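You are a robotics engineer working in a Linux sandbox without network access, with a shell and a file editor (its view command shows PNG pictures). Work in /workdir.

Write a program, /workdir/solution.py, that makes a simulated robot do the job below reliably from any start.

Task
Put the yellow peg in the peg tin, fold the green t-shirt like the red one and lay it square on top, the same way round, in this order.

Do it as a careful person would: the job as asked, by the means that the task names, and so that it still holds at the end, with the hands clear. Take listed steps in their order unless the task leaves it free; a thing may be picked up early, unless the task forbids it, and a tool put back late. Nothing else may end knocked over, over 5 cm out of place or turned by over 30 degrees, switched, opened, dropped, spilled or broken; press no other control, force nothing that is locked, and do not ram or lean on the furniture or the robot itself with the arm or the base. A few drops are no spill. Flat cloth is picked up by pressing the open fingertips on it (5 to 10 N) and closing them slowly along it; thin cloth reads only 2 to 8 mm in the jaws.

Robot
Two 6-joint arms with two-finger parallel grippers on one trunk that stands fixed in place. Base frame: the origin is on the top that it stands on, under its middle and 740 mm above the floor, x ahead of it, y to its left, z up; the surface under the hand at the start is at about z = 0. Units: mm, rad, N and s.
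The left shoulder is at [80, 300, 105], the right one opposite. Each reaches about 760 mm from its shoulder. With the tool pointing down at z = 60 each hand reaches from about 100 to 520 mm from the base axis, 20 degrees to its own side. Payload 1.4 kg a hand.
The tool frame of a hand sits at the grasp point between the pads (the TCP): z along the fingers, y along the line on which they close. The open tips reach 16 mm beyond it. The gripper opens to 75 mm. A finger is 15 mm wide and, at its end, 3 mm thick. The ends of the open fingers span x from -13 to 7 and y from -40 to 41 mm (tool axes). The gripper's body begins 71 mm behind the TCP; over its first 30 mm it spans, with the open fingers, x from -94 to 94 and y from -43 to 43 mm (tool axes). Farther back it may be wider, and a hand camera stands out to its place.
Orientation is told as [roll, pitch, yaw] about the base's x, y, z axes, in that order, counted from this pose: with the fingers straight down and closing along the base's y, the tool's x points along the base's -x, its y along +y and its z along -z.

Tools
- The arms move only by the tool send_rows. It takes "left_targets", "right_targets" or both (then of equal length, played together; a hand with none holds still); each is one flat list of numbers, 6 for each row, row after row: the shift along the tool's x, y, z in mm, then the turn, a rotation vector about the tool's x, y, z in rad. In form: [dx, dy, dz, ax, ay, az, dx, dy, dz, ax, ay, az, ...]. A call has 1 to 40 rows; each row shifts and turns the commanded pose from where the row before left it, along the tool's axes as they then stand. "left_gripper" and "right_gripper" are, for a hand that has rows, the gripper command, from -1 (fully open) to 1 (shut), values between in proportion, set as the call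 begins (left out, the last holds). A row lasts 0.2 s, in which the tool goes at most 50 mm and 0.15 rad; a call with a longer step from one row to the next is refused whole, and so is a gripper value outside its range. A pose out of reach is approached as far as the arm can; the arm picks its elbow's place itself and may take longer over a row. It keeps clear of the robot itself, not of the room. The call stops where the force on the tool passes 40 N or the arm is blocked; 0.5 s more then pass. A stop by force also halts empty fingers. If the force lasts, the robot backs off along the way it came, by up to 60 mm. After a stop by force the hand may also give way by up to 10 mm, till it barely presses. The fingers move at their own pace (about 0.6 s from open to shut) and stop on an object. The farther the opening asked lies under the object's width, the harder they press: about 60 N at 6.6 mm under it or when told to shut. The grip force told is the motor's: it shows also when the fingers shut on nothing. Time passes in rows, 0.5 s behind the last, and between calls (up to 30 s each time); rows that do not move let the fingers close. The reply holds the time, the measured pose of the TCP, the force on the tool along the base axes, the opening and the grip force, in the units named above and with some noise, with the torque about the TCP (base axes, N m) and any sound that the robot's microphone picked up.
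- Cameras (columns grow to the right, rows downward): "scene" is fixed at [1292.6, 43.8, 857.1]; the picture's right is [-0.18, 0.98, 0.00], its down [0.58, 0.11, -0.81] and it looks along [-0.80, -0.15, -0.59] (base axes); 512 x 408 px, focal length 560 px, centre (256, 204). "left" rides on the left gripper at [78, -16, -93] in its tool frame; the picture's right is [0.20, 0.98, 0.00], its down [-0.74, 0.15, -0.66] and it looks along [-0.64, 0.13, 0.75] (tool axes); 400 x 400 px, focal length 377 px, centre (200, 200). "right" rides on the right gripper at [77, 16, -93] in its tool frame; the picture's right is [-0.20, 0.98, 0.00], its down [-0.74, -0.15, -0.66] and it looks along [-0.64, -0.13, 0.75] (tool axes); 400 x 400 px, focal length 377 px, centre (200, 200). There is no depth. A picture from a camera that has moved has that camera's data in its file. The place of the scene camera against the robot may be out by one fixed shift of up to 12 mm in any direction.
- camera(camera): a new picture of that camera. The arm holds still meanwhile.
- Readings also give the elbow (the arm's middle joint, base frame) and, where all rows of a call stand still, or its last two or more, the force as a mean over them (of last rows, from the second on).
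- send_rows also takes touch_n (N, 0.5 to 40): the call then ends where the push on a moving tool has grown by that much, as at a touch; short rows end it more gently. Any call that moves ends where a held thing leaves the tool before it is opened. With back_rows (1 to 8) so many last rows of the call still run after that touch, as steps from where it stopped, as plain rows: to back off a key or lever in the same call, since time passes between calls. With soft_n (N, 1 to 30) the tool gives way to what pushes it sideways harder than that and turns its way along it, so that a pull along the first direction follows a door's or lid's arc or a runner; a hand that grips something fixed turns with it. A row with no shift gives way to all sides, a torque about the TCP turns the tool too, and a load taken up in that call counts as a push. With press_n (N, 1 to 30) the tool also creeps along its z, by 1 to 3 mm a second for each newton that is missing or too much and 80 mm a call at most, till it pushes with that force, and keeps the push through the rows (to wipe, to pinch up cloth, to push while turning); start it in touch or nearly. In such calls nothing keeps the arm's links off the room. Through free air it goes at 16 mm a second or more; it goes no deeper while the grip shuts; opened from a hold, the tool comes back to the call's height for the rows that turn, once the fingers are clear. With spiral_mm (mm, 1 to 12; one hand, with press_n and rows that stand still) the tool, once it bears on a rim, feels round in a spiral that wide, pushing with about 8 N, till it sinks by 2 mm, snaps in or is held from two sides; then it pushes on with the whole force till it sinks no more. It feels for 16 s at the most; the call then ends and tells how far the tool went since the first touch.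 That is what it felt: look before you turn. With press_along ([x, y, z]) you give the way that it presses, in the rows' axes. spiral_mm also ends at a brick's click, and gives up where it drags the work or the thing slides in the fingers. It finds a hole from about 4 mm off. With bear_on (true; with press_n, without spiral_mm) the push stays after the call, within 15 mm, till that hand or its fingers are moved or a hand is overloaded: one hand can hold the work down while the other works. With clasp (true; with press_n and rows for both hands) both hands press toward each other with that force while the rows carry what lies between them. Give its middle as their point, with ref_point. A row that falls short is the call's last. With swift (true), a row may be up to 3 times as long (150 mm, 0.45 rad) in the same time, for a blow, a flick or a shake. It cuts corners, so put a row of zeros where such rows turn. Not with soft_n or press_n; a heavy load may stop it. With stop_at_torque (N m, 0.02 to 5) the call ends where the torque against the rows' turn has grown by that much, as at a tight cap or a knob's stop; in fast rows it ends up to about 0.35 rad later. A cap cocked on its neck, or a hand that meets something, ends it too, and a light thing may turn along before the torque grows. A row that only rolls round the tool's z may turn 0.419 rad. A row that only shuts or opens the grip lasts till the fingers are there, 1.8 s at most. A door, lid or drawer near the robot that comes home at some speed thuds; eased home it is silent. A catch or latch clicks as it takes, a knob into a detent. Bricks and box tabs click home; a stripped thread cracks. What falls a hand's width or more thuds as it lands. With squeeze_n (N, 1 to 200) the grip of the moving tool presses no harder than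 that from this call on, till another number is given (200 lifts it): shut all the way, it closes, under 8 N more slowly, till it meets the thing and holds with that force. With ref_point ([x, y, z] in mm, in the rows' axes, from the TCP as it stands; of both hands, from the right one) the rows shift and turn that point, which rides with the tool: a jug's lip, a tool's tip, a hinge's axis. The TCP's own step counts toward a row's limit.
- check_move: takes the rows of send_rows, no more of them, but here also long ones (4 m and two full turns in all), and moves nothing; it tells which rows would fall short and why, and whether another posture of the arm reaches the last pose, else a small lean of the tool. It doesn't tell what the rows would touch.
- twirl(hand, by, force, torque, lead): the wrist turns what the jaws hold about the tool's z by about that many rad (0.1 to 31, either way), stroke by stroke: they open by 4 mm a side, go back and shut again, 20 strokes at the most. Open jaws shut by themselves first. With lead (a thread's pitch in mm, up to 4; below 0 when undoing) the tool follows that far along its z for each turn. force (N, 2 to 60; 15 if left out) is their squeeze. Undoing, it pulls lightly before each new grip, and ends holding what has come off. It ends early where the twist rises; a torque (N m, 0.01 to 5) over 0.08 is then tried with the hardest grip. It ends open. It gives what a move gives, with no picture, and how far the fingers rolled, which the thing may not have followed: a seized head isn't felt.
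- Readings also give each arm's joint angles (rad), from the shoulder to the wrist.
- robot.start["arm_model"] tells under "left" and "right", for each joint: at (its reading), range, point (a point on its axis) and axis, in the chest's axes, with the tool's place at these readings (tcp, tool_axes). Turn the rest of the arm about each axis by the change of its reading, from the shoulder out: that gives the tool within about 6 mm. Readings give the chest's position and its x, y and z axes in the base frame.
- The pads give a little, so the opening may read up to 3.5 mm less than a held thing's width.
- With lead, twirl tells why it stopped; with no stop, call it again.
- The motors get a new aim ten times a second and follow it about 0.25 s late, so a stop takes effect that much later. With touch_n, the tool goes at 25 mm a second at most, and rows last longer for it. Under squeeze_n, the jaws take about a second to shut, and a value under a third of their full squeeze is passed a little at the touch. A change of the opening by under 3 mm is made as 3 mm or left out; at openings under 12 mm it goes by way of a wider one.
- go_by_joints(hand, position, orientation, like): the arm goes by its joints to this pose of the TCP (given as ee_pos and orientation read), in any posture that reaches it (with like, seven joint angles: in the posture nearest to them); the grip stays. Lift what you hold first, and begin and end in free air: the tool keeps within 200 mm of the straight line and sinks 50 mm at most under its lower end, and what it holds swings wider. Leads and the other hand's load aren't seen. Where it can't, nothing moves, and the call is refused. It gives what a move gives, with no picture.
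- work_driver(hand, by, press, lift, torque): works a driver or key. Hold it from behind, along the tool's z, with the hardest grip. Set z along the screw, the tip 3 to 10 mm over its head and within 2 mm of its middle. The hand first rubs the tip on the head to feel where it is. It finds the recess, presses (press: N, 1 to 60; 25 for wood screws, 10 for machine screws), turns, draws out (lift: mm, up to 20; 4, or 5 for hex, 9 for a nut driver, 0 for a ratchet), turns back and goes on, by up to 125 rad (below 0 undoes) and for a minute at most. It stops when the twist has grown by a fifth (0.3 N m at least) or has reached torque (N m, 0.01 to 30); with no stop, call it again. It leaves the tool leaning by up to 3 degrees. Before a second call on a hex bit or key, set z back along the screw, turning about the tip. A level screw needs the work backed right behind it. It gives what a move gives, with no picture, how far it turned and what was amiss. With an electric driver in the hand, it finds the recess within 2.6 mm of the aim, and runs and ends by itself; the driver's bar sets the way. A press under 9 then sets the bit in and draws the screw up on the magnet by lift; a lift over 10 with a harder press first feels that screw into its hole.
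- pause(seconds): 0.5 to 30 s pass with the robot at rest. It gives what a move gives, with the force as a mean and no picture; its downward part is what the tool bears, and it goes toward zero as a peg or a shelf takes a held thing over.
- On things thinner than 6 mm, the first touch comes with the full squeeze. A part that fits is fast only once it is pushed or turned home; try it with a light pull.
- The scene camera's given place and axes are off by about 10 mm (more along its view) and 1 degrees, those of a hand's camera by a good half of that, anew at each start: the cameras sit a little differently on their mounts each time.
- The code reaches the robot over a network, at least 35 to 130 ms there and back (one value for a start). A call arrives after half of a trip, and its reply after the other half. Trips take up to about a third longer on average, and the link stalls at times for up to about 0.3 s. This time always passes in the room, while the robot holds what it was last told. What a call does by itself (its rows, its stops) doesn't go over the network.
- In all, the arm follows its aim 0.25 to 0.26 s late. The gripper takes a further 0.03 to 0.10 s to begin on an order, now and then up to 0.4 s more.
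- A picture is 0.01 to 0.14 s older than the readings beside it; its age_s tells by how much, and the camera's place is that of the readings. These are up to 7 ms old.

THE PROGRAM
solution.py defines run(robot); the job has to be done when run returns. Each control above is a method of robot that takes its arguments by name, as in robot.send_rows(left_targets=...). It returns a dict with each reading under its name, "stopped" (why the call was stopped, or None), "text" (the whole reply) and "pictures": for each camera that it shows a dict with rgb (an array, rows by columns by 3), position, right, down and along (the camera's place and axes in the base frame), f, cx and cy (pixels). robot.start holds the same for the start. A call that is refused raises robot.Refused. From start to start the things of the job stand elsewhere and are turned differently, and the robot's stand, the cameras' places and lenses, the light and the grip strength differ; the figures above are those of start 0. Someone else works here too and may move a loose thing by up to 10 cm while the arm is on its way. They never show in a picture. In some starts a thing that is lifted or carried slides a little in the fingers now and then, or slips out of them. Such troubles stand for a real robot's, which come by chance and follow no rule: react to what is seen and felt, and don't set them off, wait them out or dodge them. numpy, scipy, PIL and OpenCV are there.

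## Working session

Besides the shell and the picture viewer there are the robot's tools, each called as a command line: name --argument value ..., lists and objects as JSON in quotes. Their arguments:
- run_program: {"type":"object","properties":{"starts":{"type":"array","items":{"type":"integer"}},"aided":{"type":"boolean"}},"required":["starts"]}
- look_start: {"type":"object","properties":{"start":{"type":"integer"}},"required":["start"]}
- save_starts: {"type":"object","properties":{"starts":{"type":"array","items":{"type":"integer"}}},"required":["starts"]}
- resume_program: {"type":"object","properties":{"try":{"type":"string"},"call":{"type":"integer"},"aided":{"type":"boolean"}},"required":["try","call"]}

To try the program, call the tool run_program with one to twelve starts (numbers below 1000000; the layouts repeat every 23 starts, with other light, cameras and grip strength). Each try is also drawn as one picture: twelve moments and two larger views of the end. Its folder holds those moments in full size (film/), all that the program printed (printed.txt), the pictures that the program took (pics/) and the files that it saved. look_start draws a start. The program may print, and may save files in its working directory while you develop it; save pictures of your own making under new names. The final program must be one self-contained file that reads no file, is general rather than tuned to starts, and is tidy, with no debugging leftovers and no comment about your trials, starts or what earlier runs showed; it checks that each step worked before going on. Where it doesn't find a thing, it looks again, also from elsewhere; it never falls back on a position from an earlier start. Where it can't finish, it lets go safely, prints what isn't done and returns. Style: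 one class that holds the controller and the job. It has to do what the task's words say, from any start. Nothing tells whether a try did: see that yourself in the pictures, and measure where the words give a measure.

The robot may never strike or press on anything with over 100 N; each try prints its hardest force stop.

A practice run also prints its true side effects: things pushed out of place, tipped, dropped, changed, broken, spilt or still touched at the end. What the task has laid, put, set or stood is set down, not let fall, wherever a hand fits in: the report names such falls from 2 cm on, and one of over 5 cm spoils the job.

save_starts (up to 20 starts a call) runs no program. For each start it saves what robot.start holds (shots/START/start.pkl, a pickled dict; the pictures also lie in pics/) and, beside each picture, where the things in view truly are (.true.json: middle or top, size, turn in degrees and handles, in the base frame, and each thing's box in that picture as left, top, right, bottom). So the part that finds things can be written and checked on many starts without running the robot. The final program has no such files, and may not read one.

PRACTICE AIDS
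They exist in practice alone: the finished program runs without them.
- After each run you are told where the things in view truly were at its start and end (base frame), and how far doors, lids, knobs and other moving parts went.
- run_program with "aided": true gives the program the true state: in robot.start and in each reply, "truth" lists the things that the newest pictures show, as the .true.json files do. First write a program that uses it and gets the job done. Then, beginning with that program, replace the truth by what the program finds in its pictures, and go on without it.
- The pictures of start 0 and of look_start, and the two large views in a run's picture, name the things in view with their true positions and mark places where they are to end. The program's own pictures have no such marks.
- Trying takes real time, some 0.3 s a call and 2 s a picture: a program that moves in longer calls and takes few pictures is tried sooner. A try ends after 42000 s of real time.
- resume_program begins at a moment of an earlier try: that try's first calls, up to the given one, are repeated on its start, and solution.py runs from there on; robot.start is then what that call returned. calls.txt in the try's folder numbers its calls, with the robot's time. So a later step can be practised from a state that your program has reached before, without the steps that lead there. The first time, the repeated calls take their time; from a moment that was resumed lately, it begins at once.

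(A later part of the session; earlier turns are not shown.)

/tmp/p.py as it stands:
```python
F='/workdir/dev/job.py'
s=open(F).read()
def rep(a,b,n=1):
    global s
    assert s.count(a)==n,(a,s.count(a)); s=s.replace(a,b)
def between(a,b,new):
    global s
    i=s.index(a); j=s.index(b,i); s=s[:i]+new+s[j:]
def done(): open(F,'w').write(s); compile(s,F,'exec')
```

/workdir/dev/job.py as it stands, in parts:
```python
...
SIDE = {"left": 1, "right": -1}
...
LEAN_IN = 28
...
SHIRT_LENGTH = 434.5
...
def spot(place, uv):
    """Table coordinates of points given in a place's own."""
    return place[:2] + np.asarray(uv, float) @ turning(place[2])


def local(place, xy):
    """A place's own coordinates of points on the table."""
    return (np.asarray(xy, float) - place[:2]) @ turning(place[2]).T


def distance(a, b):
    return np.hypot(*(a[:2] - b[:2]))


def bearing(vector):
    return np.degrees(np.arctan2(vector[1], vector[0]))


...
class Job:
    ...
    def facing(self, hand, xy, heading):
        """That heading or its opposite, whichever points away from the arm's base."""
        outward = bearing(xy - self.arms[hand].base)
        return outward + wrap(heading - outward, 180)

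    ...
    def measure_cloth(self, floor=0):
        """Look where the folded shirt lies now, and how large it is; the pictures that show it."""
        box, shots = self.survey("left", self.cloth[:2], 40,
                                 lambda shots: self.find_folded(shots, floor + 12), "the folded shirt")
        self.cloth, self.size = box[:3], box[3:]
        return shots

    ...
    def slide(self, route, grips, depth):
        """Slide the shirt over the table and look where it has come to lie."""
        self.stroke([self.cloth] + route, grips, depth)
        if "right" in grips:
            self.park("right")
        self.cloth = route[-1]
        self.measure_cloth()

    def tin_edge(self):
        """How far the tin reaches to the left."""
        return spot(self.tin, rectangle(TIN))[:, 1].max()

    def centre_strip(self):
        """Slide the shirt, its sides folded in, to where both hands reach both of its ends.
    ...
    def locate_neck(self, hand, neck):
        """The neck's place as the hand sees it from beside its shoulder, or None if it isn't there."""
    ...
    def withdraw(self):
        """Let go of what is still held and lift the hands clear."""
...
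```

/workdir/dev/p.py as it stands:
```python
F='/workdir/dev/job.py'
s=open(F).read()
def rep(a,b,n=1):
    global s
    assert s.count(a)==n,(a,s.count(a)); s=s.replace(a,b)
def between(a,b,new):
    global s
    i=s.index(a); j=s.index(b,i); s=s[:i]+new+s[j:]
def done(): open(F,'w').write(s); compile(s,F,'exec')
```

View /workdir/view/m0.png

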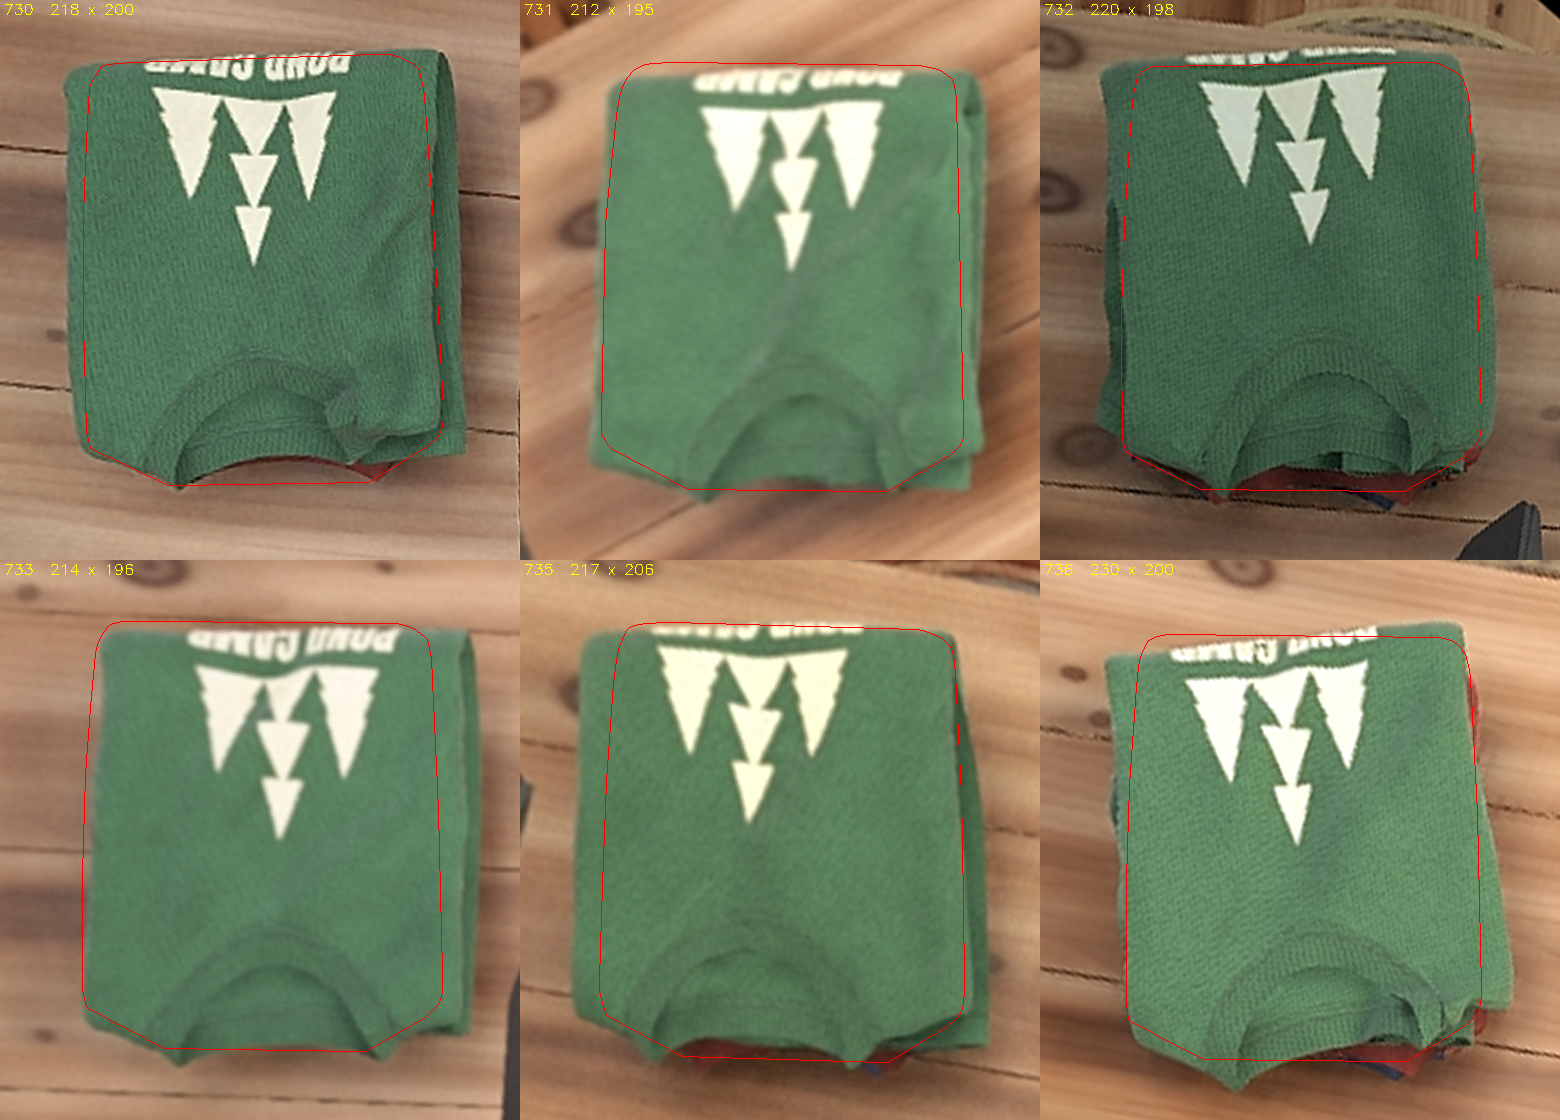

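View /workdir/view/m1.png

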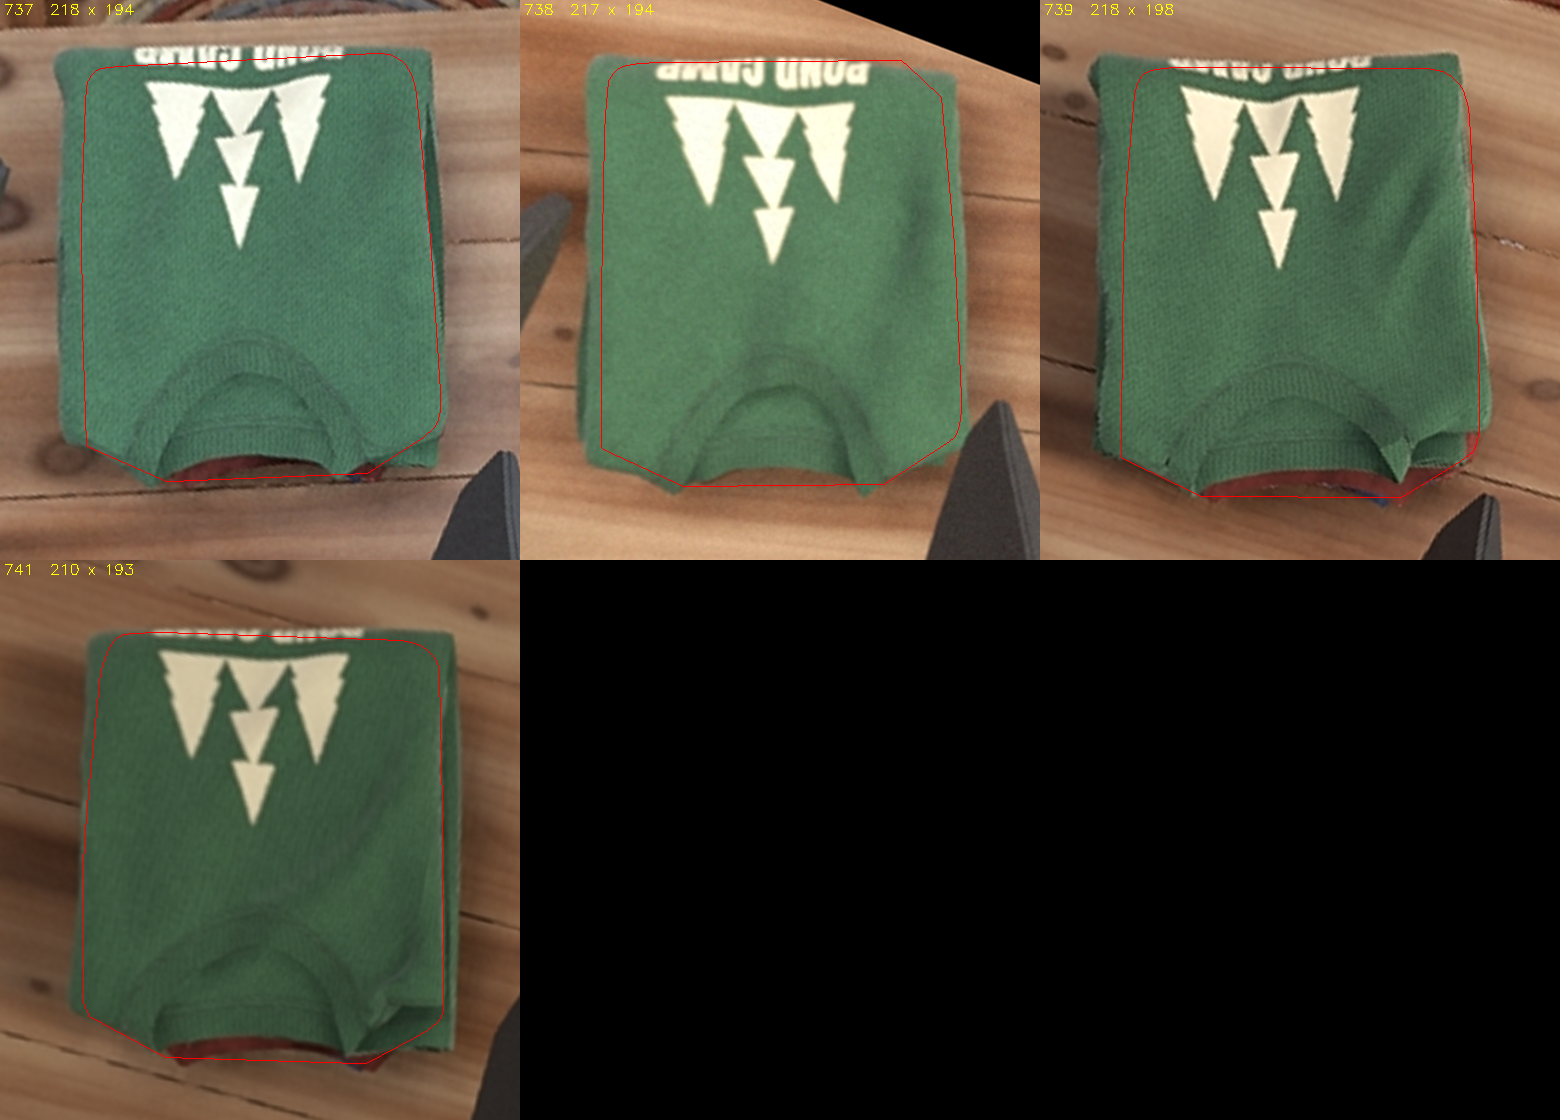

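```bash
cd /workdir && python3 - <<'EOF'
exec(open('/workdir/dev/p.py').read())
between('    def centre_strip(self):','    def locate_neck(','''    def centre_strip(self):
        """Slide the shirt, its sides folded in, to where both hands reach both of its ends.

        One hand would bend it on a long way sideways, so that is done with two. Where the arms
        are in each other's way, one hand first brings it a little nearer.
        """
        crowded = False
        for slack in (1, 1, 1, 1, 1.3, 1.3, 1.6, 1.6, 2):
            before, lowest = self.cloth, max(25, self.tin_edge() + 115)
            goal = np.array([155 + SHIRT_LENGTH / 2, max(lowest, min(before[1], 55)), 0])
            if np.all(abs(goal - before) / slack < (10, 15, 5)):
                return
            if crowded:
                goal[1] = np.clip(goal[1], before[1] - 45, before[1] + 45)
            way = local(before, goal[:2])
            point = way / max(abs(way) / (120, 40))
            if crowded or abs(way[1]) < 45:
                yaw = self.facing("left", spot(before, point), bearing(goal - before))
                self.slide([goal], {"left": (point, yaw, 0)}, -6)
                crowded = False
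                continue
            grips = {hand: ((side * 120, point[1]), before[2] - side * 90, LEAN_IN)
                     for hand, side in SIDE.items()}
            try:
                self.slide([goal], grips, -6)
            except RuntimeError:
                self.withdraw()
                self.measure_cloth()
            crowded = distance(before, self.cloth) < 25
        raise RuntimeError("the green shirt can't be slid into the reach of both hands")

''')
done()
EOF
awk 'length>104' dev/job.py; cp dev/job.py dev/job_070.py; cp dev/job.py solution.py; (OMP_NUM_THREADS=1 timeout 100 python3 dev/dry.py 734 > dev/d1.txt 2>&1 &  OMP_NUM_THREADS=1 timeout 100 python3 dev/dry.py 740 > dev/d2.txt 2>&1; wait); cat dev/d1.txt dev/d2.txt | cut -c1-200
```

```text
== 734
The peg is in the tin and the green shirt lies folded on the red one.
  time 333.2 looks 39
== 740
The peg is in the tin and the green shirt lies folded on the red one.
  time 323.2 looks 37
```

run_program --starts '[757,763,742,743,745,749,751,753,756,758]'

```text
start 757: the program ran to its end; ended at 399 s after 151 calls; force stops 0; side effects: none; picture: runs/070_start757/film.png
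truly, at the start (base frame, mm): yellow peg middle [565.0, -92.0, 8.0], turned -67.0 degrees; camp tin top [395.0, -203.0, 4.0], turned 111.0 degrees; green t-shirt middle [329.0, 167.0, 2.0], its own corners (two of the hem, then the upper outer ends) [[573.0, 315.0, 2.0], [547.0, -17.0, 2.0], [195.0, -75.0, 3.0], [234.0, 428.0, 3.0]], the middle of its top edge [127.0, 183.0, 2.0], 100% lying open; dolly peg middle [413.0, -237.0, 12.0], turned -159.0 degrees; dolly peg middle [395.0, -224.0, 12.0], turned 21.0 degrees; peg tin middle [395.0, -203.0, 18.0], turned 111.0 degrees; lamp battery middle [270.0, -520.0, 141.0], turned 94.0 degrees; folded red t-shirt middle [323.0, 544.0, 31.0], turned 89.0 degrees; folded blue t-shirt middle [324.0, 554.0, 10.0], turned 86.0 degrees; kitchen scale middle [120.0, -580.0, 129.0], turned 180.0 degrees
truly, at the end (base frame, mm): yellow peg middle [390.0, -185.0, 12.0], turned 20.0 degrees; camp tin top [395.0, -203.0, 4.0], turned 111.0 degrees; green t-shirt middle [330.0, 545.0, 53.0], its own corners (two of the hem, then the upper outer ends) [[236.0, 545.0, 49.0], [252.0, 609.0, 48.0], [298.0, 489.0, 55.0], [298.0, 608.0, 58.0]], the middle of its top edge [222.0, 548.0, 49.0], 26% lying open; lamp battery middle [270.0, -520.0, 141.0], turned 94.0 degrees; kitchen scale middle [120.0, -580.0, 129.0], turned 180.0 degrees; battery charger middle [440.0, -580.0, 150.0], turned -90.0 degrees; folded red t-shirt middle [323.0, 544.0, 31.0], turned 89.0 degrees; folded blue t-shirt middle [324.0, 554.0, 10.0], turned 86.0 degrees; dolly peg middle [395.0, -224.0, 12.0], turned 21.0 degrees; dolly peg middle [413.0, -237.0, 12.0], turned -159.0 degrees; peg tin middle [395.0, -203.0, 18.0], turned 111.0 degrees
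The peg is in the tin and the green shirt lies folded on the red one.

start 763: the program ran to its end; ended at 438 s after 174 calls; force stops 0; side effects: none; picture: runs/070_start763/film.png
truly, at the start (base frame, mm): yellow peg middle [503.0, -175.0, 8.0], turned -135.0 degrees; camp tin top [326.0, -231.0, 4.0], turned 99.0 degrees; green t-shirt middle [357.0, 184.0, 2.0], its own corners (two of the hem, then the upper outer ends) [[599.0, 336.0, 2.0], [577.0, 3.0, 2.0], [226.0, -60.0, 3.0], [259.0, 444.0, 3.0]], the middle of its top edge [155.0, 197.0, 2.0], 100% lying open; dolly peg middle [337.0, -268.0, 12.0], turned -171.0 degrees; dolly peg middle [322.0, -251.0, 12.0], turned 9.0 degrees; peg tin middle [326.0, -231.0, 18.0], turned 99.0 degrees
truly, at the end (base frame, mm): yellow peg middle [326.0, -208.0, 12.0], turned -171.0 degrees; camp tin top [326.0, -231.0, 4.0], turned 99.0 degrees; green t-shirt middle [470.0, 602.0, 53.0], its own corners (two of the hem, then the upper outer ends) [[401.0, 508.0, 49.0], [355.0, 596.0, 48.0], [449.0, 597.0, 51.0], [413.0, 613.0, 49.0]], the middle of its top edge [384.0, 550.0, 52.0], 27% lying open; lamp battery middle [270.0, -520.0, 141.0], turned 94.0 degrees; kitchen scale middle [120.0, -580.0, 129.0], turned 180.0 degrees; battery charger middle [440.0, -580.0, 150.0], turned -90.0 degrees; dolly peg middle [337.0, -268.0, 12.0], turned -171.0 degrees; dolly peg middle [322.0, -251.0, 12.0], turned 9.0 degrees; peg tin middle [326.0, -231.0, 18.0], turned 99.0 degrees; folded red t-shirt middle [460.0, 587.0, 31.0], turned 124.0 degrees; folded blue t-shirt middle [458.0, 598.0, 10.0], turned 122.0 degrees
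The peg is in the tin and the green shirt lies folded on the red one.

start 742: the program ran to its end; ended at 370 s after 150 calls; force stops 0; side effects: none; picture: runs/070_start742/film.png
truly, at the start (base frame, mm): yellow peg middle [498.0, -290.0, 8.0], turned -80.0 degrees; camp tin top [359.0, -364.0, 4.0], turned 106.0 degrees; green t-shirt middle [461.0, 17.0, 2.0], its own corners (two of the hem, then the upper outer ends) [[690.0, 187.0, 2.0], [695.0, -146.0, 2.0], [350.0, -237.0, 3.0], [342.0, 267.0, 3.0]], the middle of its top edge [258.0, 14.0, 2.0], 100% lying open; peg tin middle [359.0, -364.0, 18.0], turned 106.0 degrees; dolly peg middle [358.0, -384.0, 12.0], turned 16.0 degrees; dolly peg middle [375.0, -399.0, 12.0], turned -164.0 degrees; folded red t-shirt middle [366.0, 442.0, 31.0], turned 70.0 degrees; folded blue t-shirt middle [371.0, 447.0, 10.0], turned 68.0 degrees
truly, at the end (base frame, mm): yellow peg middle [356.0, -346.0, 12.0], turned 14.0 degrees; camp tin top [359.0, -364.0, 4.0], turned 106.0 degrees; green t-shirt middle [366.0, 434.0, 54.0], its own corners (two of the hem, then the upper outer ends) [[258.0, 454.0, 48.0], [296.0, 517.0, 44.0], [331.0, 392.0, 55.0], [347.0, 483.0, 54.0]], the middle of its top edge [269.0, 462.0, 48.0], 25% lying open; folded red t-shirt middle [365.0, 442.0, 31.0], turned 70.0 degrees; dolly peg middle [358.0, -384.0, 12.0], turned 16.0 degrees; peg tin middle [359.0, -364.0, 18.0], turned 106.0 degrees; dolly peg middle [375.0, -399.0, 12.0], turned -164.0 degrees; folded blue t-shirt middle [371.0, 447.0, 10.0], turned 68.0 degrees
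The peg is in the tin and the green shirt lies folded on the red one.

start 743: the program ran to its end; ended at 389 s after 147 calls; force stops 0; side effects: none; picture: runs/070_start743/film.png
truly, at the start (base frame, mm): yellow peg middle [523.0, -215.0, 8.0], turned -65.0 degrees; camp tin top [326.0, -161.0, 4.0], turned 94.0 degrees; green t-shirt middle [348.0, 156.0, 2.0], its own corners (two of the hem, then the upper outer ends) [[585.0, 315.0, 2.0], [574.0, -18.0, 2.0], [225.0, -92.0, 3.0], [241.0, 412.0, 3.0]], the middle of its top edge [145.0, 163.0, 2.0], 100% lying open; dolly peg middle [334.0, -198.0, 12.0], turned -176.0 degrees; dolly peg middle [321.0, -180.0, 12.0], turned 4.0 degrees; peg tin middle [326.0, -161.0, 18.0], turned 94.0 degrees; folded red t-shirt middle [422.0, 504.0, 31.0], turned 102.0 degrees; folded blue t-shirt middle [419.0, 506.0, 10.0], turned 100.0 degrees; lamp battery middle [220.0, -520.0, 141.0], turned 94.0 degrees; kitchen scale tare button middle [15.0, -494.0, 139.0], slid to -0.0 (shut 0.0, open 2.0); kitchen scale middle [70.0, -580.0, 129.0], turned 180.0 degrees
truly, at the end (base frame, mm): yellow peg middle [327.0, -138.0, 12.0], turned 6.0 degrees; camp tin top [326.0, -161.0, 4.0], turned 94.0 degrees; green t-shirt middle [427.0, 501.0, 53.0], its own corners (two of the hem, then the upper outer ends) [[336.0, 438.0, 50.0], [304.0, 525.0, 51.0], [416.0, 462.0, 54.0], [386.0, 543.0, 50.0]], the middle of its top edge [333.0, 470.0, 58.0], 27% lying open; lamp battery middle [220.0, -520.0, 141.0], turned 94.0 degrees; lamp battery middle [220.0, -600.0, 141.0], turned 97.0 degrees; battery charger middle [390.0, -580.0, 150.0], turned -90.0 degrees; kitchen scale middle [70.0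, -580.0, 129.0], turned 180.0 degrees; folded red t-shirt middle [421.0, 504.0, 31.0], turned 102.0 degrees; folded blue t-shirt middle [419.0, 506.0, 10.0], turned 100.0 degrees; dolly peg middle [334.0, -198.0, 12.0], turned -176.0 degrees; dolly peg middle [321.0, -180.0, 12.0], turned 4.0 degrees; peg tin middle [326.0, -161.0, 18.0], turned 94.0 degrees
truly, parts that move: kitchen scale tare button slides from 0 (shut) to 2 (open) mm: -0 at the start, -0 to -0 on the way, -0 at the end
The peg is in the tin and the green shirt lies folded on the red one.

start 745: the program ran to its end; ended at 390 s after 161 calls; force stops 0; side effects: none; picture: runs/070_start745/film.png
truly, at the start (base frame, mm): yellow peg middle [523.0, -134.0, 8.0], turned 166.0 degrees; camp tin top [307.0, -227.0, 4.0], turned 50.0 degrees; green t-shirt middle [329.0, 140.0, 2.0], its own corners (two of the hem, then the upper outer ends) [[568.0, 295.0, 2.0], [552.0, -37.0, 2.0], [202.0, -106.0, 3.0], [227.0, 398.0, 3.0]], the middle of its top edge [126.0, 150.0, 2.0], 100% lying open; dolly peg middle [287.0, -260.0, 12.0], turned 140.0 degrees; peg tin middle [307.0, -227.0, 18.0], turned 50.0 degrees; dolly peg middle [290.0, -237.0, 12.0], turned -40.0 degrees; battery charger middle [390.0, -580.0, 150.0], turned -90.0 degrees; lamp battery middle [220.0, -520.0, 141.0], turned 94.0 degrees; kitchen scale middle [70.0, -580.0, 129.0], turned 180.0 degrees
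truly, at the end (base frame, mm): yellow peg middle [326.0, -212.0, 12.0], turned 142.0 degrees; camp tin top [307.0, -227.0, 4.0], turned 50.0 degrees; green t-shirt middle [223.0, 564.0, 53.0], its own corners (two of the hem, then the upper outer ends) [[137.0, 499.0, 49.0], [112.0, 582.0, 48.0], [216.0, 517.0, 54.0], [175.0, 599.0, 51.0]], the middle of its top edge [123.0, 534.0, 49.0], 27% lying open; lamp battery middle [220.0, -520.0, 141.0], turned 94.0 degrees; lamp battery middle [220.0, -600.0, 141.0], turned 97.0 degrees; battery charger middle [390.0, -580.0, 150.0], turned -90.0 degrees; kitchen scale middle [70.0, -580.0, 129.0], turned 180.0 degrees; folded red t-shirt middle [225.0, 561.0, 31.0], turned 107.0 degrees; dolly peg middle [287.0, -260.0, 12.0], turned 140.0 degrees; dolly peg middle [290.0, -237.0, 12.0], turned -40.0 degrees; peg tin middle [307.0, -227.0, 18.0], turned 50.0 degrees
The peg is in the tin and the green shirt lies folded on the red one.

start 749: the program ran to its end; ended at 396 s after 151 calls; force stops 0; side effects: none; picture: runs/070_start749/film.png
truly, at the start (base frame, mm): yellow peg middle [542.0, -146.0, 8.0], turned 111.0 degrees; camp tin top [308.0, -237.0, 4.0], turned 71.0 degrees; green t-shirt middle [331.0, 171.0, 2.0], its own corners (two of the hem, then the upper outer ends) [[559.0, 342.0, 2.0], [566.0, 9.0, 2.0], [221.0, -84.0, 3.0], [211.0, 421.0, 3.0]], the middle of its top edge [128.0, 167.0, 2.0], 100% lying open; dolly peg middle [301.0, -274.0, 12.0], turned 161.0 degrees; peg tin middle [308.0, -237.0, 18.0], turned 71.0 degrees; dolly peg middle [296.0, -253.0, 12.0], turned -19.0 degrees; folded red t-shirt middle [388.0, 554.0, 31.0], turned 79.0 degrees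; folded blue t-shirt middle [391.0, 565.0, 10.0], turned 76.0 degrees; kitchen scale tare button middle [15.0, -494.0, 139.0], slid to -0.0 (shut 0.0, open 2.0); kitchen scale middle [70.0, -580.0, 129.0], turned 180.0 degrees
truly, at the end (base frame, mm): yellow peg middle [321.0, -215.0, 12.0], turned 162.0 degrees; camp tin top [308.0, -237.0, 4.0], turned 71.0 degrees; green t-shirt middle [380.0, 539.0, 52.0], its own corners (two of the hem, then the upper outer ends) [[268.0, 507.0, 59.0], [294.0, 610.0, 45.0], [354.0, 495.0, 55.0], [349.0, 578.0, 47.0]], the middle of its top edge [278.0, 553.0, 53.0], 28% lying open; lamp battery middle [220.0, -520.0, 141.0], turned 94.0 degrees; battery charger middle [390.0, -580.0, 150.0], turned -90.0 degrees; kitchen scale middle [70.0, -580.0, 129.0], turned 180.0 degrees; dolly peg middle [301.0, -274.0, 12.0], turned 161.0 degrees; dolly peg middle [296.0, -253.0, 12.0], turned -19.0 degrees; peg tin middle [308.0, -237.0, 18.0], turned 71.0 degrees; folded red t-shirt middle [388.0, 554.0, 31.0], turned 79.0 degrees; folded blue t-shirt middle [391.0, 565.0, 10.0], turned 76.0 degrees
truly, parts that move: kitchen scale tare button slides from 0 (shut) to 2 (open) mm: -0 at the start, -0 to -0 on the way, -0 at the end
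The peg is in the tin and the green shirt lies folded on the red one.

start 751: the program ran to its end; ended at 402 s after 151 calls; force stops 0; side effects: none; picture: runs/070_start751/film.png
truly, at the start (base frame, mm): yellow peg middle [482.0, -188.0, 8.0], turned 67.0 degrees; camp tin top [347.0, -225.0, 4.0], turned 119.0 degrees; green t-shirt middle [326.0, 146.0, 2.0], its own corners (two of the hem, then the upper outer ends) [[567.0, 299.0, 2.0], [547.0, -34.0, 2.0], [197.0, -99.0, 3.0], [226.0, 405.0, 3.0]], the middle of its top edge [123.0, 158.0, 2.0], 100% lying open; dolly peg middle [370.0, -256.0, 12.0], turned -151.0 degrees; dolly peg middle [350.0, -245.0, 12.0], turned 29.0 degrees; peg tin middle [347.0, -225.0, 18.0], turned 119.0 degrees; battery charger middle [390.0, -580.0, 150.0], turned -90.0 degrees; folded red t-shirt middle [231.0, 582.0, 31.0], turned 101.0 degrees; lamp battery middle [220.0, -600.0, 141.0], turned 97.0 degrees; folded blue t-shirt middle [229.0, 584.0, 10.0], turned 98.0 degrees; kitchen scale middle [70.0, -580.0, 129.0], turned 180.0 degrees
truly, at the end (base frame, mm): yellow peg middle [339.0, -205.0, 12.0], turned 30.0 degrees; camp tin top [347.0, -225.0, 4.0], turned 119.0 degrees; green t-shirt middle [238.0, 570.0, 53.0], its own corners (two of the hem, then the upper outer ends) [[128.0, 518.0, 48.0], [122.0, 577.0, 52.0], [220.0, 579.0, 51.0], [216.0, 614.0, 51.0]], the middle of its top edge [145.0, 547.0, 48.0], 27% lying open; lamp battery middle [220.0, -520.0, 141.0], turned 94.0 degrees; lamp battery middle [220.0, -600.0, 141.0], turned 97.0 degrees; battery charger middle [390.0, -580.0, 150.0], turned -90.0 degrees; kitchen scale middle [70.0, -580.0, 129.0],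 turned 180.0 degrees; folded red t-shirt middle [231.0, 582.0, 31.0], turned 101.0 degrees; dolly peg middle [350.0, -245.0, 12.0], turned 29.0 degrees; dolly peg middle [370.0, -256.0, 12.0], turned -151.0 degrees; peg tin middle [347.0, -225.0, 18.0], turned 119.0 degrees
The peg is in the tin and the green shirt lies folded on the red one.

start 753: the program ran to its end; ended at 399 s after 157 calls; force stops 0; side effects: none; picture: runs/070_start753/film.png
truly, at the start (base frame, mm): yellow peg middle [515.0, -236.0, 8.0], turned 60.0 degrees; camp tin top [469.0, -116.0, 4.0], turned 96.0 degrees; green t-shirt middle [355.0, 179.0, 2.0], its own corners (two of the hem, then the upper outer ends) [[591.0, 340.0, 2.0], [582.0, 7.0, 2.0], [233.0, -70.0, 3.0], [247.0, 434.0, 3.0]], the middle of its top edge [152.0, 184.0, 2.0], 100% lying open; dolly peg middle [477.0, -153.0, 12.0], turned -174.0 degrees; dolly peg middle [463.0, -135.0, 12.0], turned 6.0 degrees; peg tin middle [469.0, -116.0, 18.0], turned 96.0 degrees; battery charger middle [440.0, -580.0, 150.0], turned -90.0 degrees; kitchen scale middle [120.0, -580.0, 129.0], turned 180.0 degrees
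truly, at the end (base frame, mm): yellow peg middle [463.0, -91.0, 12.0], turned 6.0 degrees; camp tin top [469.0, -116.0, 4.0], turned 96.0 degrees; green t-shirt middle [327.0, 564.0, 54.0], its own corners (two of the hem, then the upper outer ends) [[222.0, 509.0, 48.0], [229.0, 612.0, 50.0], [307.0, 569.0, 51.0], [303.0, 594.0, 46.0]], the middle of its top edge [223.0, 558.0, 50.0], 27% lying open; lamp battery middle [270.0, -520.0, 141.0], turned 94.0 degrees; lamp battery middle [270.0, -600.0, 141.0], turned 97.0 degrees; kitchen scale middle [120.0, -580.0, 129.0], turned 180.0 degrees; battery charger middle [440.0, -580.0, 150.0], turned -90.0 degrees; folded red t-shirt middle [321.0, 568.0, 31.0], turned 96.0 degrees
The peg is in the tin and the green shirt lies folded on the red one.

start 756: the program ran to its end; ended at 402 s after 155 calls; force stops 0; side effects: none; picture: runs/070_start756/film.png
truly, at the start (base frame, mm): yellow peg middle [550.0, -78.0, 8.0], turned 119.0 degrees; camp tin top [404.0, -212.0, 4.0], turned 94.0 degrees; green t-shirt middle [325.0, 166.0, 2.0], its own corners (two of the hem, then the upper outer ends) [[563.0, 323.0, 2.0], [549.0, -10.0, 2.0], [199.0, -81.0, 3.0], [221.0, 423.0, 3.0]], the middle of its top edge [122.0, 175.0, 2.0], 100% lying open; dolly peg middle [412.0, -250.0, 12.0], turned -176.0 degrees; dolly peg middle [398.0, -231.0, 12.0], turned 4.0 degrees; peg tin middle [404.0, -212.0, 18.0], turned 94.0 degrees; folded red t-shirt middle [381.0, 565.0, 31.0], turned 91.0 degrees; battery charger middle [440.0, -580.0, 150.0], turned -90.0 degrees; folded blue t-shirt middle [382.0, 573.0, 10.0], turned 88.0 degrees; lamp battery middle [270.0, -600.0, 141.0], turned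 97.0 degrees; kitchen scale middle [120.0, -580.0, 129.0], turned 180.0 degrees
truly, at the end (base frame, mm): yellow peg middle [407.0, -187.0, 12.0], turned -174.0 degrees; camp tin top [404.0, -212.0, 4.0], turned 94.0 degrees; green t-shirt middle [385.0, 555.0, 53.0], its own corners (two of the hem, then the upper outer ends) [[276.0, 517.0, 55.0], [289.0, 594.0, 48.0], [369.0, 509.0, 55.0], [342.0, 590.0, 48.0]], the middle of its top edge [289.0, 556.0, 59.0], 27% lying open; lamp battery middle [270.0, -520.0, 141.0], turned 94.0 degrees; lamp battery middle [270.0, -600.0, 141.0], turned 97.0 degrees; kitchen scale middle [120.0, -580.0, 129.0], turned 180.0 degrees; battery charger middle [440.0, -580.0, 150.0], turned -90.0 degrees; folded red t-shirt middle [380.0, 565.0, 31.0], turned 91.0 degrees; dolly peg middle [398.0, -231.0, 12.0], turned 4.0 degrees; dolly peg middle [412.0, -250.0, 12.0], turned -176.0 degrees; folded blue t-shirt middle [382.0, 573.0, 10.0], turned 88.0 degrees; peg tin middle [404.0, -212.0, 18.0], turned 94.0 degrees
The peg is in the tin and the green shirt lies folded on the red one.

start 758: the program ran to its end; ended at 369 s after 147 calls; force stops 0; side effects: none; picture: runs/070_start758/film.png
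truly, at the start (base frame, mm): yellow peg middle [464.0, -291.0, 8.0], turned -58.0 degrees; camp tin top [262.0, -186.0, 4.0], turned 66.0 degrees; green t-shirt middle [338.0, 168.0, 2.0], its own corners (two of the hem, then the upper outer ends) [[582.0, 315.0, 2.0], [555.0, -17.0, 2.0], [203.0, -75.0, 3.0], [244.0, 428.0, 3.0]], the middle of its top edge [136.0, 184.0, 2.0], 100% lying open; dolly peg middle [251.0, -223.0, 12.0], turned 156.0 degrees; peg tin middle [262.0, -186.0, 18.0], turned 66.0 degrees; dolly peg middle [248.0, -201.0, 12.0], turned -24.0 degrees; folded red t-shirt middle [467.0, 524.0, 31.0], turned 98.0 degrees; folded blue t-shirt middle [465.0, 528.0, 10.0], turned 95.0 degrees; kitchen scale middle [120.0, -580.0, 129.0], turned 180.0 degrees
truly, at the end (base frame, mm): yellow peg middle [268.0, -165.0, 12.0], turned -23.0 degrees; camp tin top [262.0, -186.0, 4.0], turned 66.0 degrees; green t-shirt middle [479.0, 529.0, 54.0], its own corners (two of the hem, then the upper outer ends) [[378.0, 475.0, 49.0], [378.0, 559.0, 49.0], [472.0, 486.0, 54.0], [448.0, 565.0, 60.0]], the middle of its top edge [386.0, 522.0, 48.0], 25% lying open; lamp battery middle [270.0, -520.0, 141.0], turned 94.0 degrees; kitchen scale tare button middle [65.0, -494.0, 139.0], slid to -0.0 (shut 0.0, open 2.0); kitchen scale middle [120.0, -580.0, 129.0], turned 180.0 degrees; battery charger middle [440.0, -580.0, 150.0], turned -90.0 degrees; dolly peg middle [251.0, -223.0, 12.0], turned 156.0 degrees; dolly peg middle [248.0, -201.0, 12.0], turned -24.0 degrees; peg tin middle [262.0, -186.0, 18.0], turned 66.0 degrees; folded red t-shirt middle [467.0, 524.0, 31.0], turned 98.0 degrees; folded blue t-shirt middle [465.0, 528.0, 10.0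], turned 95.0 degrees
truly, parts that move: kitchen scale tare button slides from 0 (shut) to 2 (open) mm: -0 at the start, -0 to -0 on the way, -0 at the end
The peg is in the tin and the green shirt lies folded on the red one.
```

save_starts --starts '[757,763,742,743,745,749,751,753,756,758]'

```text
shots/757: start.pkl, pics/000_scene.true.json, pics/000_right.true.json, pics/000_left.true.json
shots/763: start.pkl, pics/000_scene.true.json, pics/000_right.true.json, pics/000_left.true.json
shots/742: start.pkl, pics/000_scene.true.json, pics/000_right.true.json, pics/000_left.true.json
shots/743: start.pkl, pics/000_scene.true.json, pics/000_right.true.json, pics/000_left.true.json
shots/745: start.pkl, pics/000_scene.true.json, pics/000_right.true.json, pics/000_left.true.json
shots/749: start.pkl, pics/000_scene.true.json, pics/000_right.true.json, pics/000_left.true.json
shots/751: start.pkl, pics/000_scene.true.json, pics/000_right.true.json, pics/000_left.true.json
shots/753: start.pkl, pics/000_scene.true.json, pics/000_right.true.json, pics/000_left.true.json
shots/756: start.pkl, pics/000_scene.true.json, pics/000_right.true.json, pics/000_left.true.json
shots/758: start.pkl, pics/000_scene.true.json, pics/000_right.true.json, pics/000_left.true.json
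```

```bash
cd /workdir; R=$(ls -d runs/*_start757 | tail -1 | cut -c1-8); OMP_NUM_THREADS=1 timeout 500 python3 dev/measure.py ${R}_start7{57,63,42,43,45,49,51,53,56,58} 2>&1 | tail -14
```

```text
757 misfit 0.8 pile [318. 544.   0.] red 217x180 green 217x192 edges out (collar,fold,right,left) [ 4. -4.  6.  5.]
763 misfit 1.0 pile [460. 594.  35.] red 218x181 green 216x194 edges out (collar,fold,right,left) [-14.  12.  -0.  12.]
742 misfit 0.6 pile [360. 446. -19.] red 212x178 green 212x194 edges out (collar,fold,right,left) [ 2. -2. 14.  2.]
743 misfit 0.7 pile [416. 510.  13.] red 216x181 green 219x194 edges out (collar,fold,right,left) [ 0.  3. 13.  0.]
745 misfit 0.6 pile [224. 564.  17.] red 214x180 green 220x194 edges out (collar,fold,right,left) [13. -6.  1. 13.]
749 misfit 1.0 pile [386. 560. -10.] red 214x180 green 215x202 edges out (collar,fold,right,left) [ 11. -10.  27.  -5.]
751 misfit 0.8 pile [232. 592.  13.] red 218x180 green 216x192 edges out (collar,fold,right,left) [ 6. -8. 16. -4.]
753 misfit 0.9 pile [314. 572.   8.] red 214x178 green 208x196 edges out (collar,fold,right,left) [-6.  0. 12.  6.]
756 misfit 0.7 pile [372. 568.   1.] red 214x180 green 220x203 edges out (collar,fold,right,left) [ 1.  6. 20.  3.]
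758 misfit 0.7 pile [468. 532.  10.] red 219x181 green 216x194 edges out (collar,fold,right,left) [-6.  3.  4.  9.]
```

View /workdir/view/m0.png

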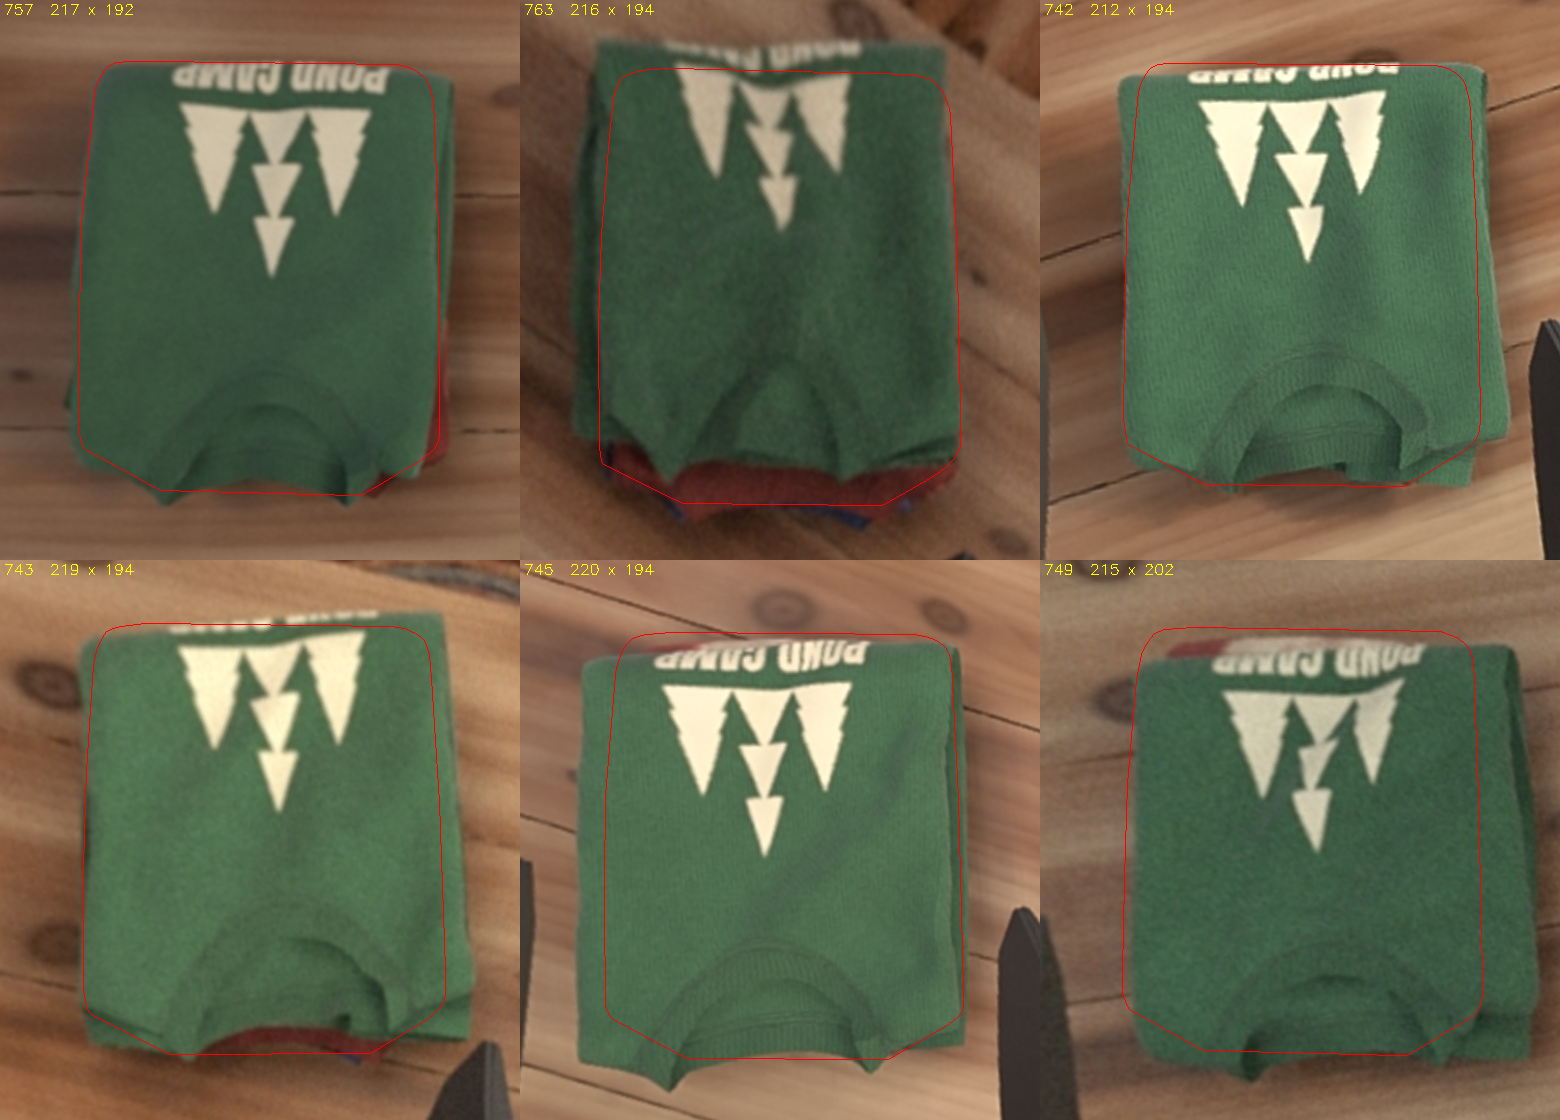

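View /workdir/view/m1.png

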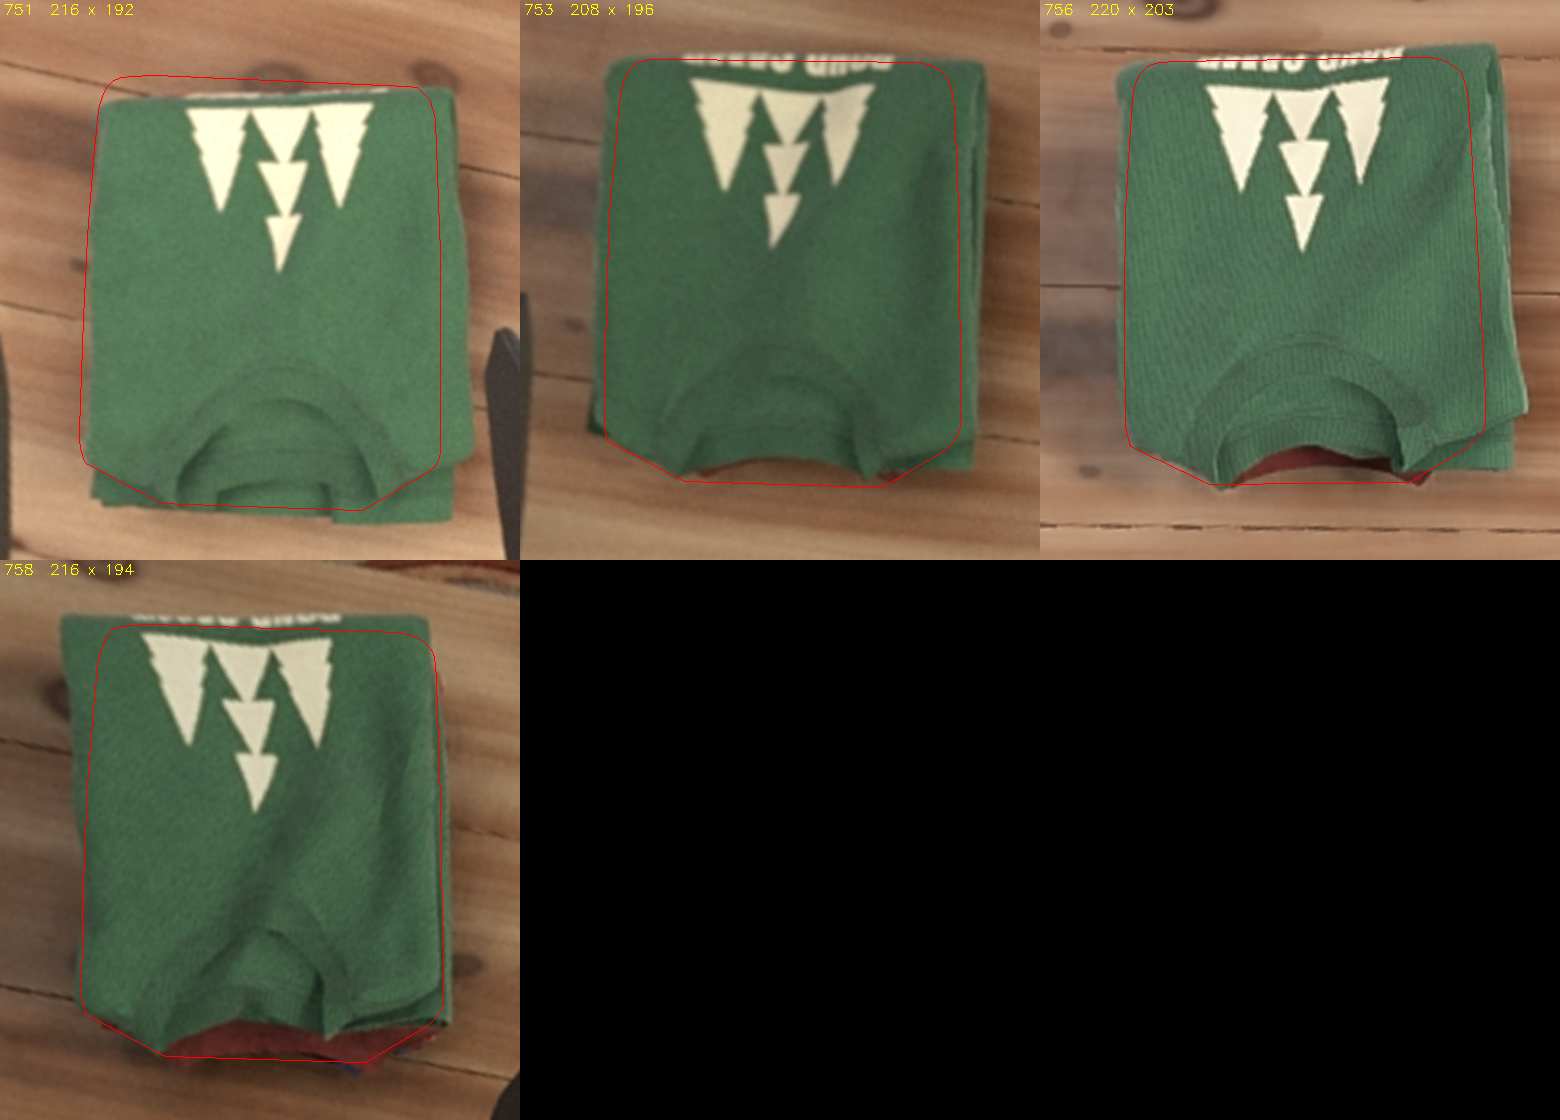

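```bash
cd /workdir && cmp solution.py runs/070_start758/solution.py && echo "same as the tried file"; grep -n "open(\|pickle\|truth\|import \|print(" solution.py; sed -n 28,75p runs/070_start763/calls.txt >/dev/null; awk '$1>=72 && $1<=92' runs/070_start763/calls.txt | tr '\n' ';'; echo; for s in 757 763 742 743 745 749 751 753 756 758; do echo -n "$s: "; ls runs/070_start$s/pics | grep -c "right.png"; done
```

```text
same as the tried file
11:from contextlib import suppress
12:from itertools import product
13:from types import SimpleNamespace
15:import cv2
16:import numpy as np
17:from scipy.ndimage import map_coordinates
18:from scipy.optimize import least_squares, minimize
19:from scipy.spatial.transform import Rotation
1101:                    print(f"Trouble while withdrawing: {trouble}.")
1110:            print(f"Stopped: {trouble}. Not done: {', '.join(name for name, _ in steps)}.")
1112:            print("The peg is in the tin and the green shirt lies folded on the red one.")
72 204.8 s send_rows;73 204.8 s camera;74 208.6 s send_rows;75 212.3 s send_rows;76 213.1 s send_rows;77 214.3 s send_rows;78 215.6 s send_rows;79 218.3 s send_rows;80 219.4 s send_rows;81 220.8 s send_rows;82 224.8 s send_rows;83 231.8 s send_rows;84 231.9 s camera;85 240.0 s send_rows;86 240.0 s camera;87 243.6 s send_rows;88 245.6 s send_rows;89 247.3 s send_rows;90 248.3 s send_rows;91 249.7 s send_rows;92 255.3 s send_rows;
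757: 17
763: 16
742: 17
743: 16
745: 16
749: 17
751: 16
753: 16
756: 19
758: 15
```

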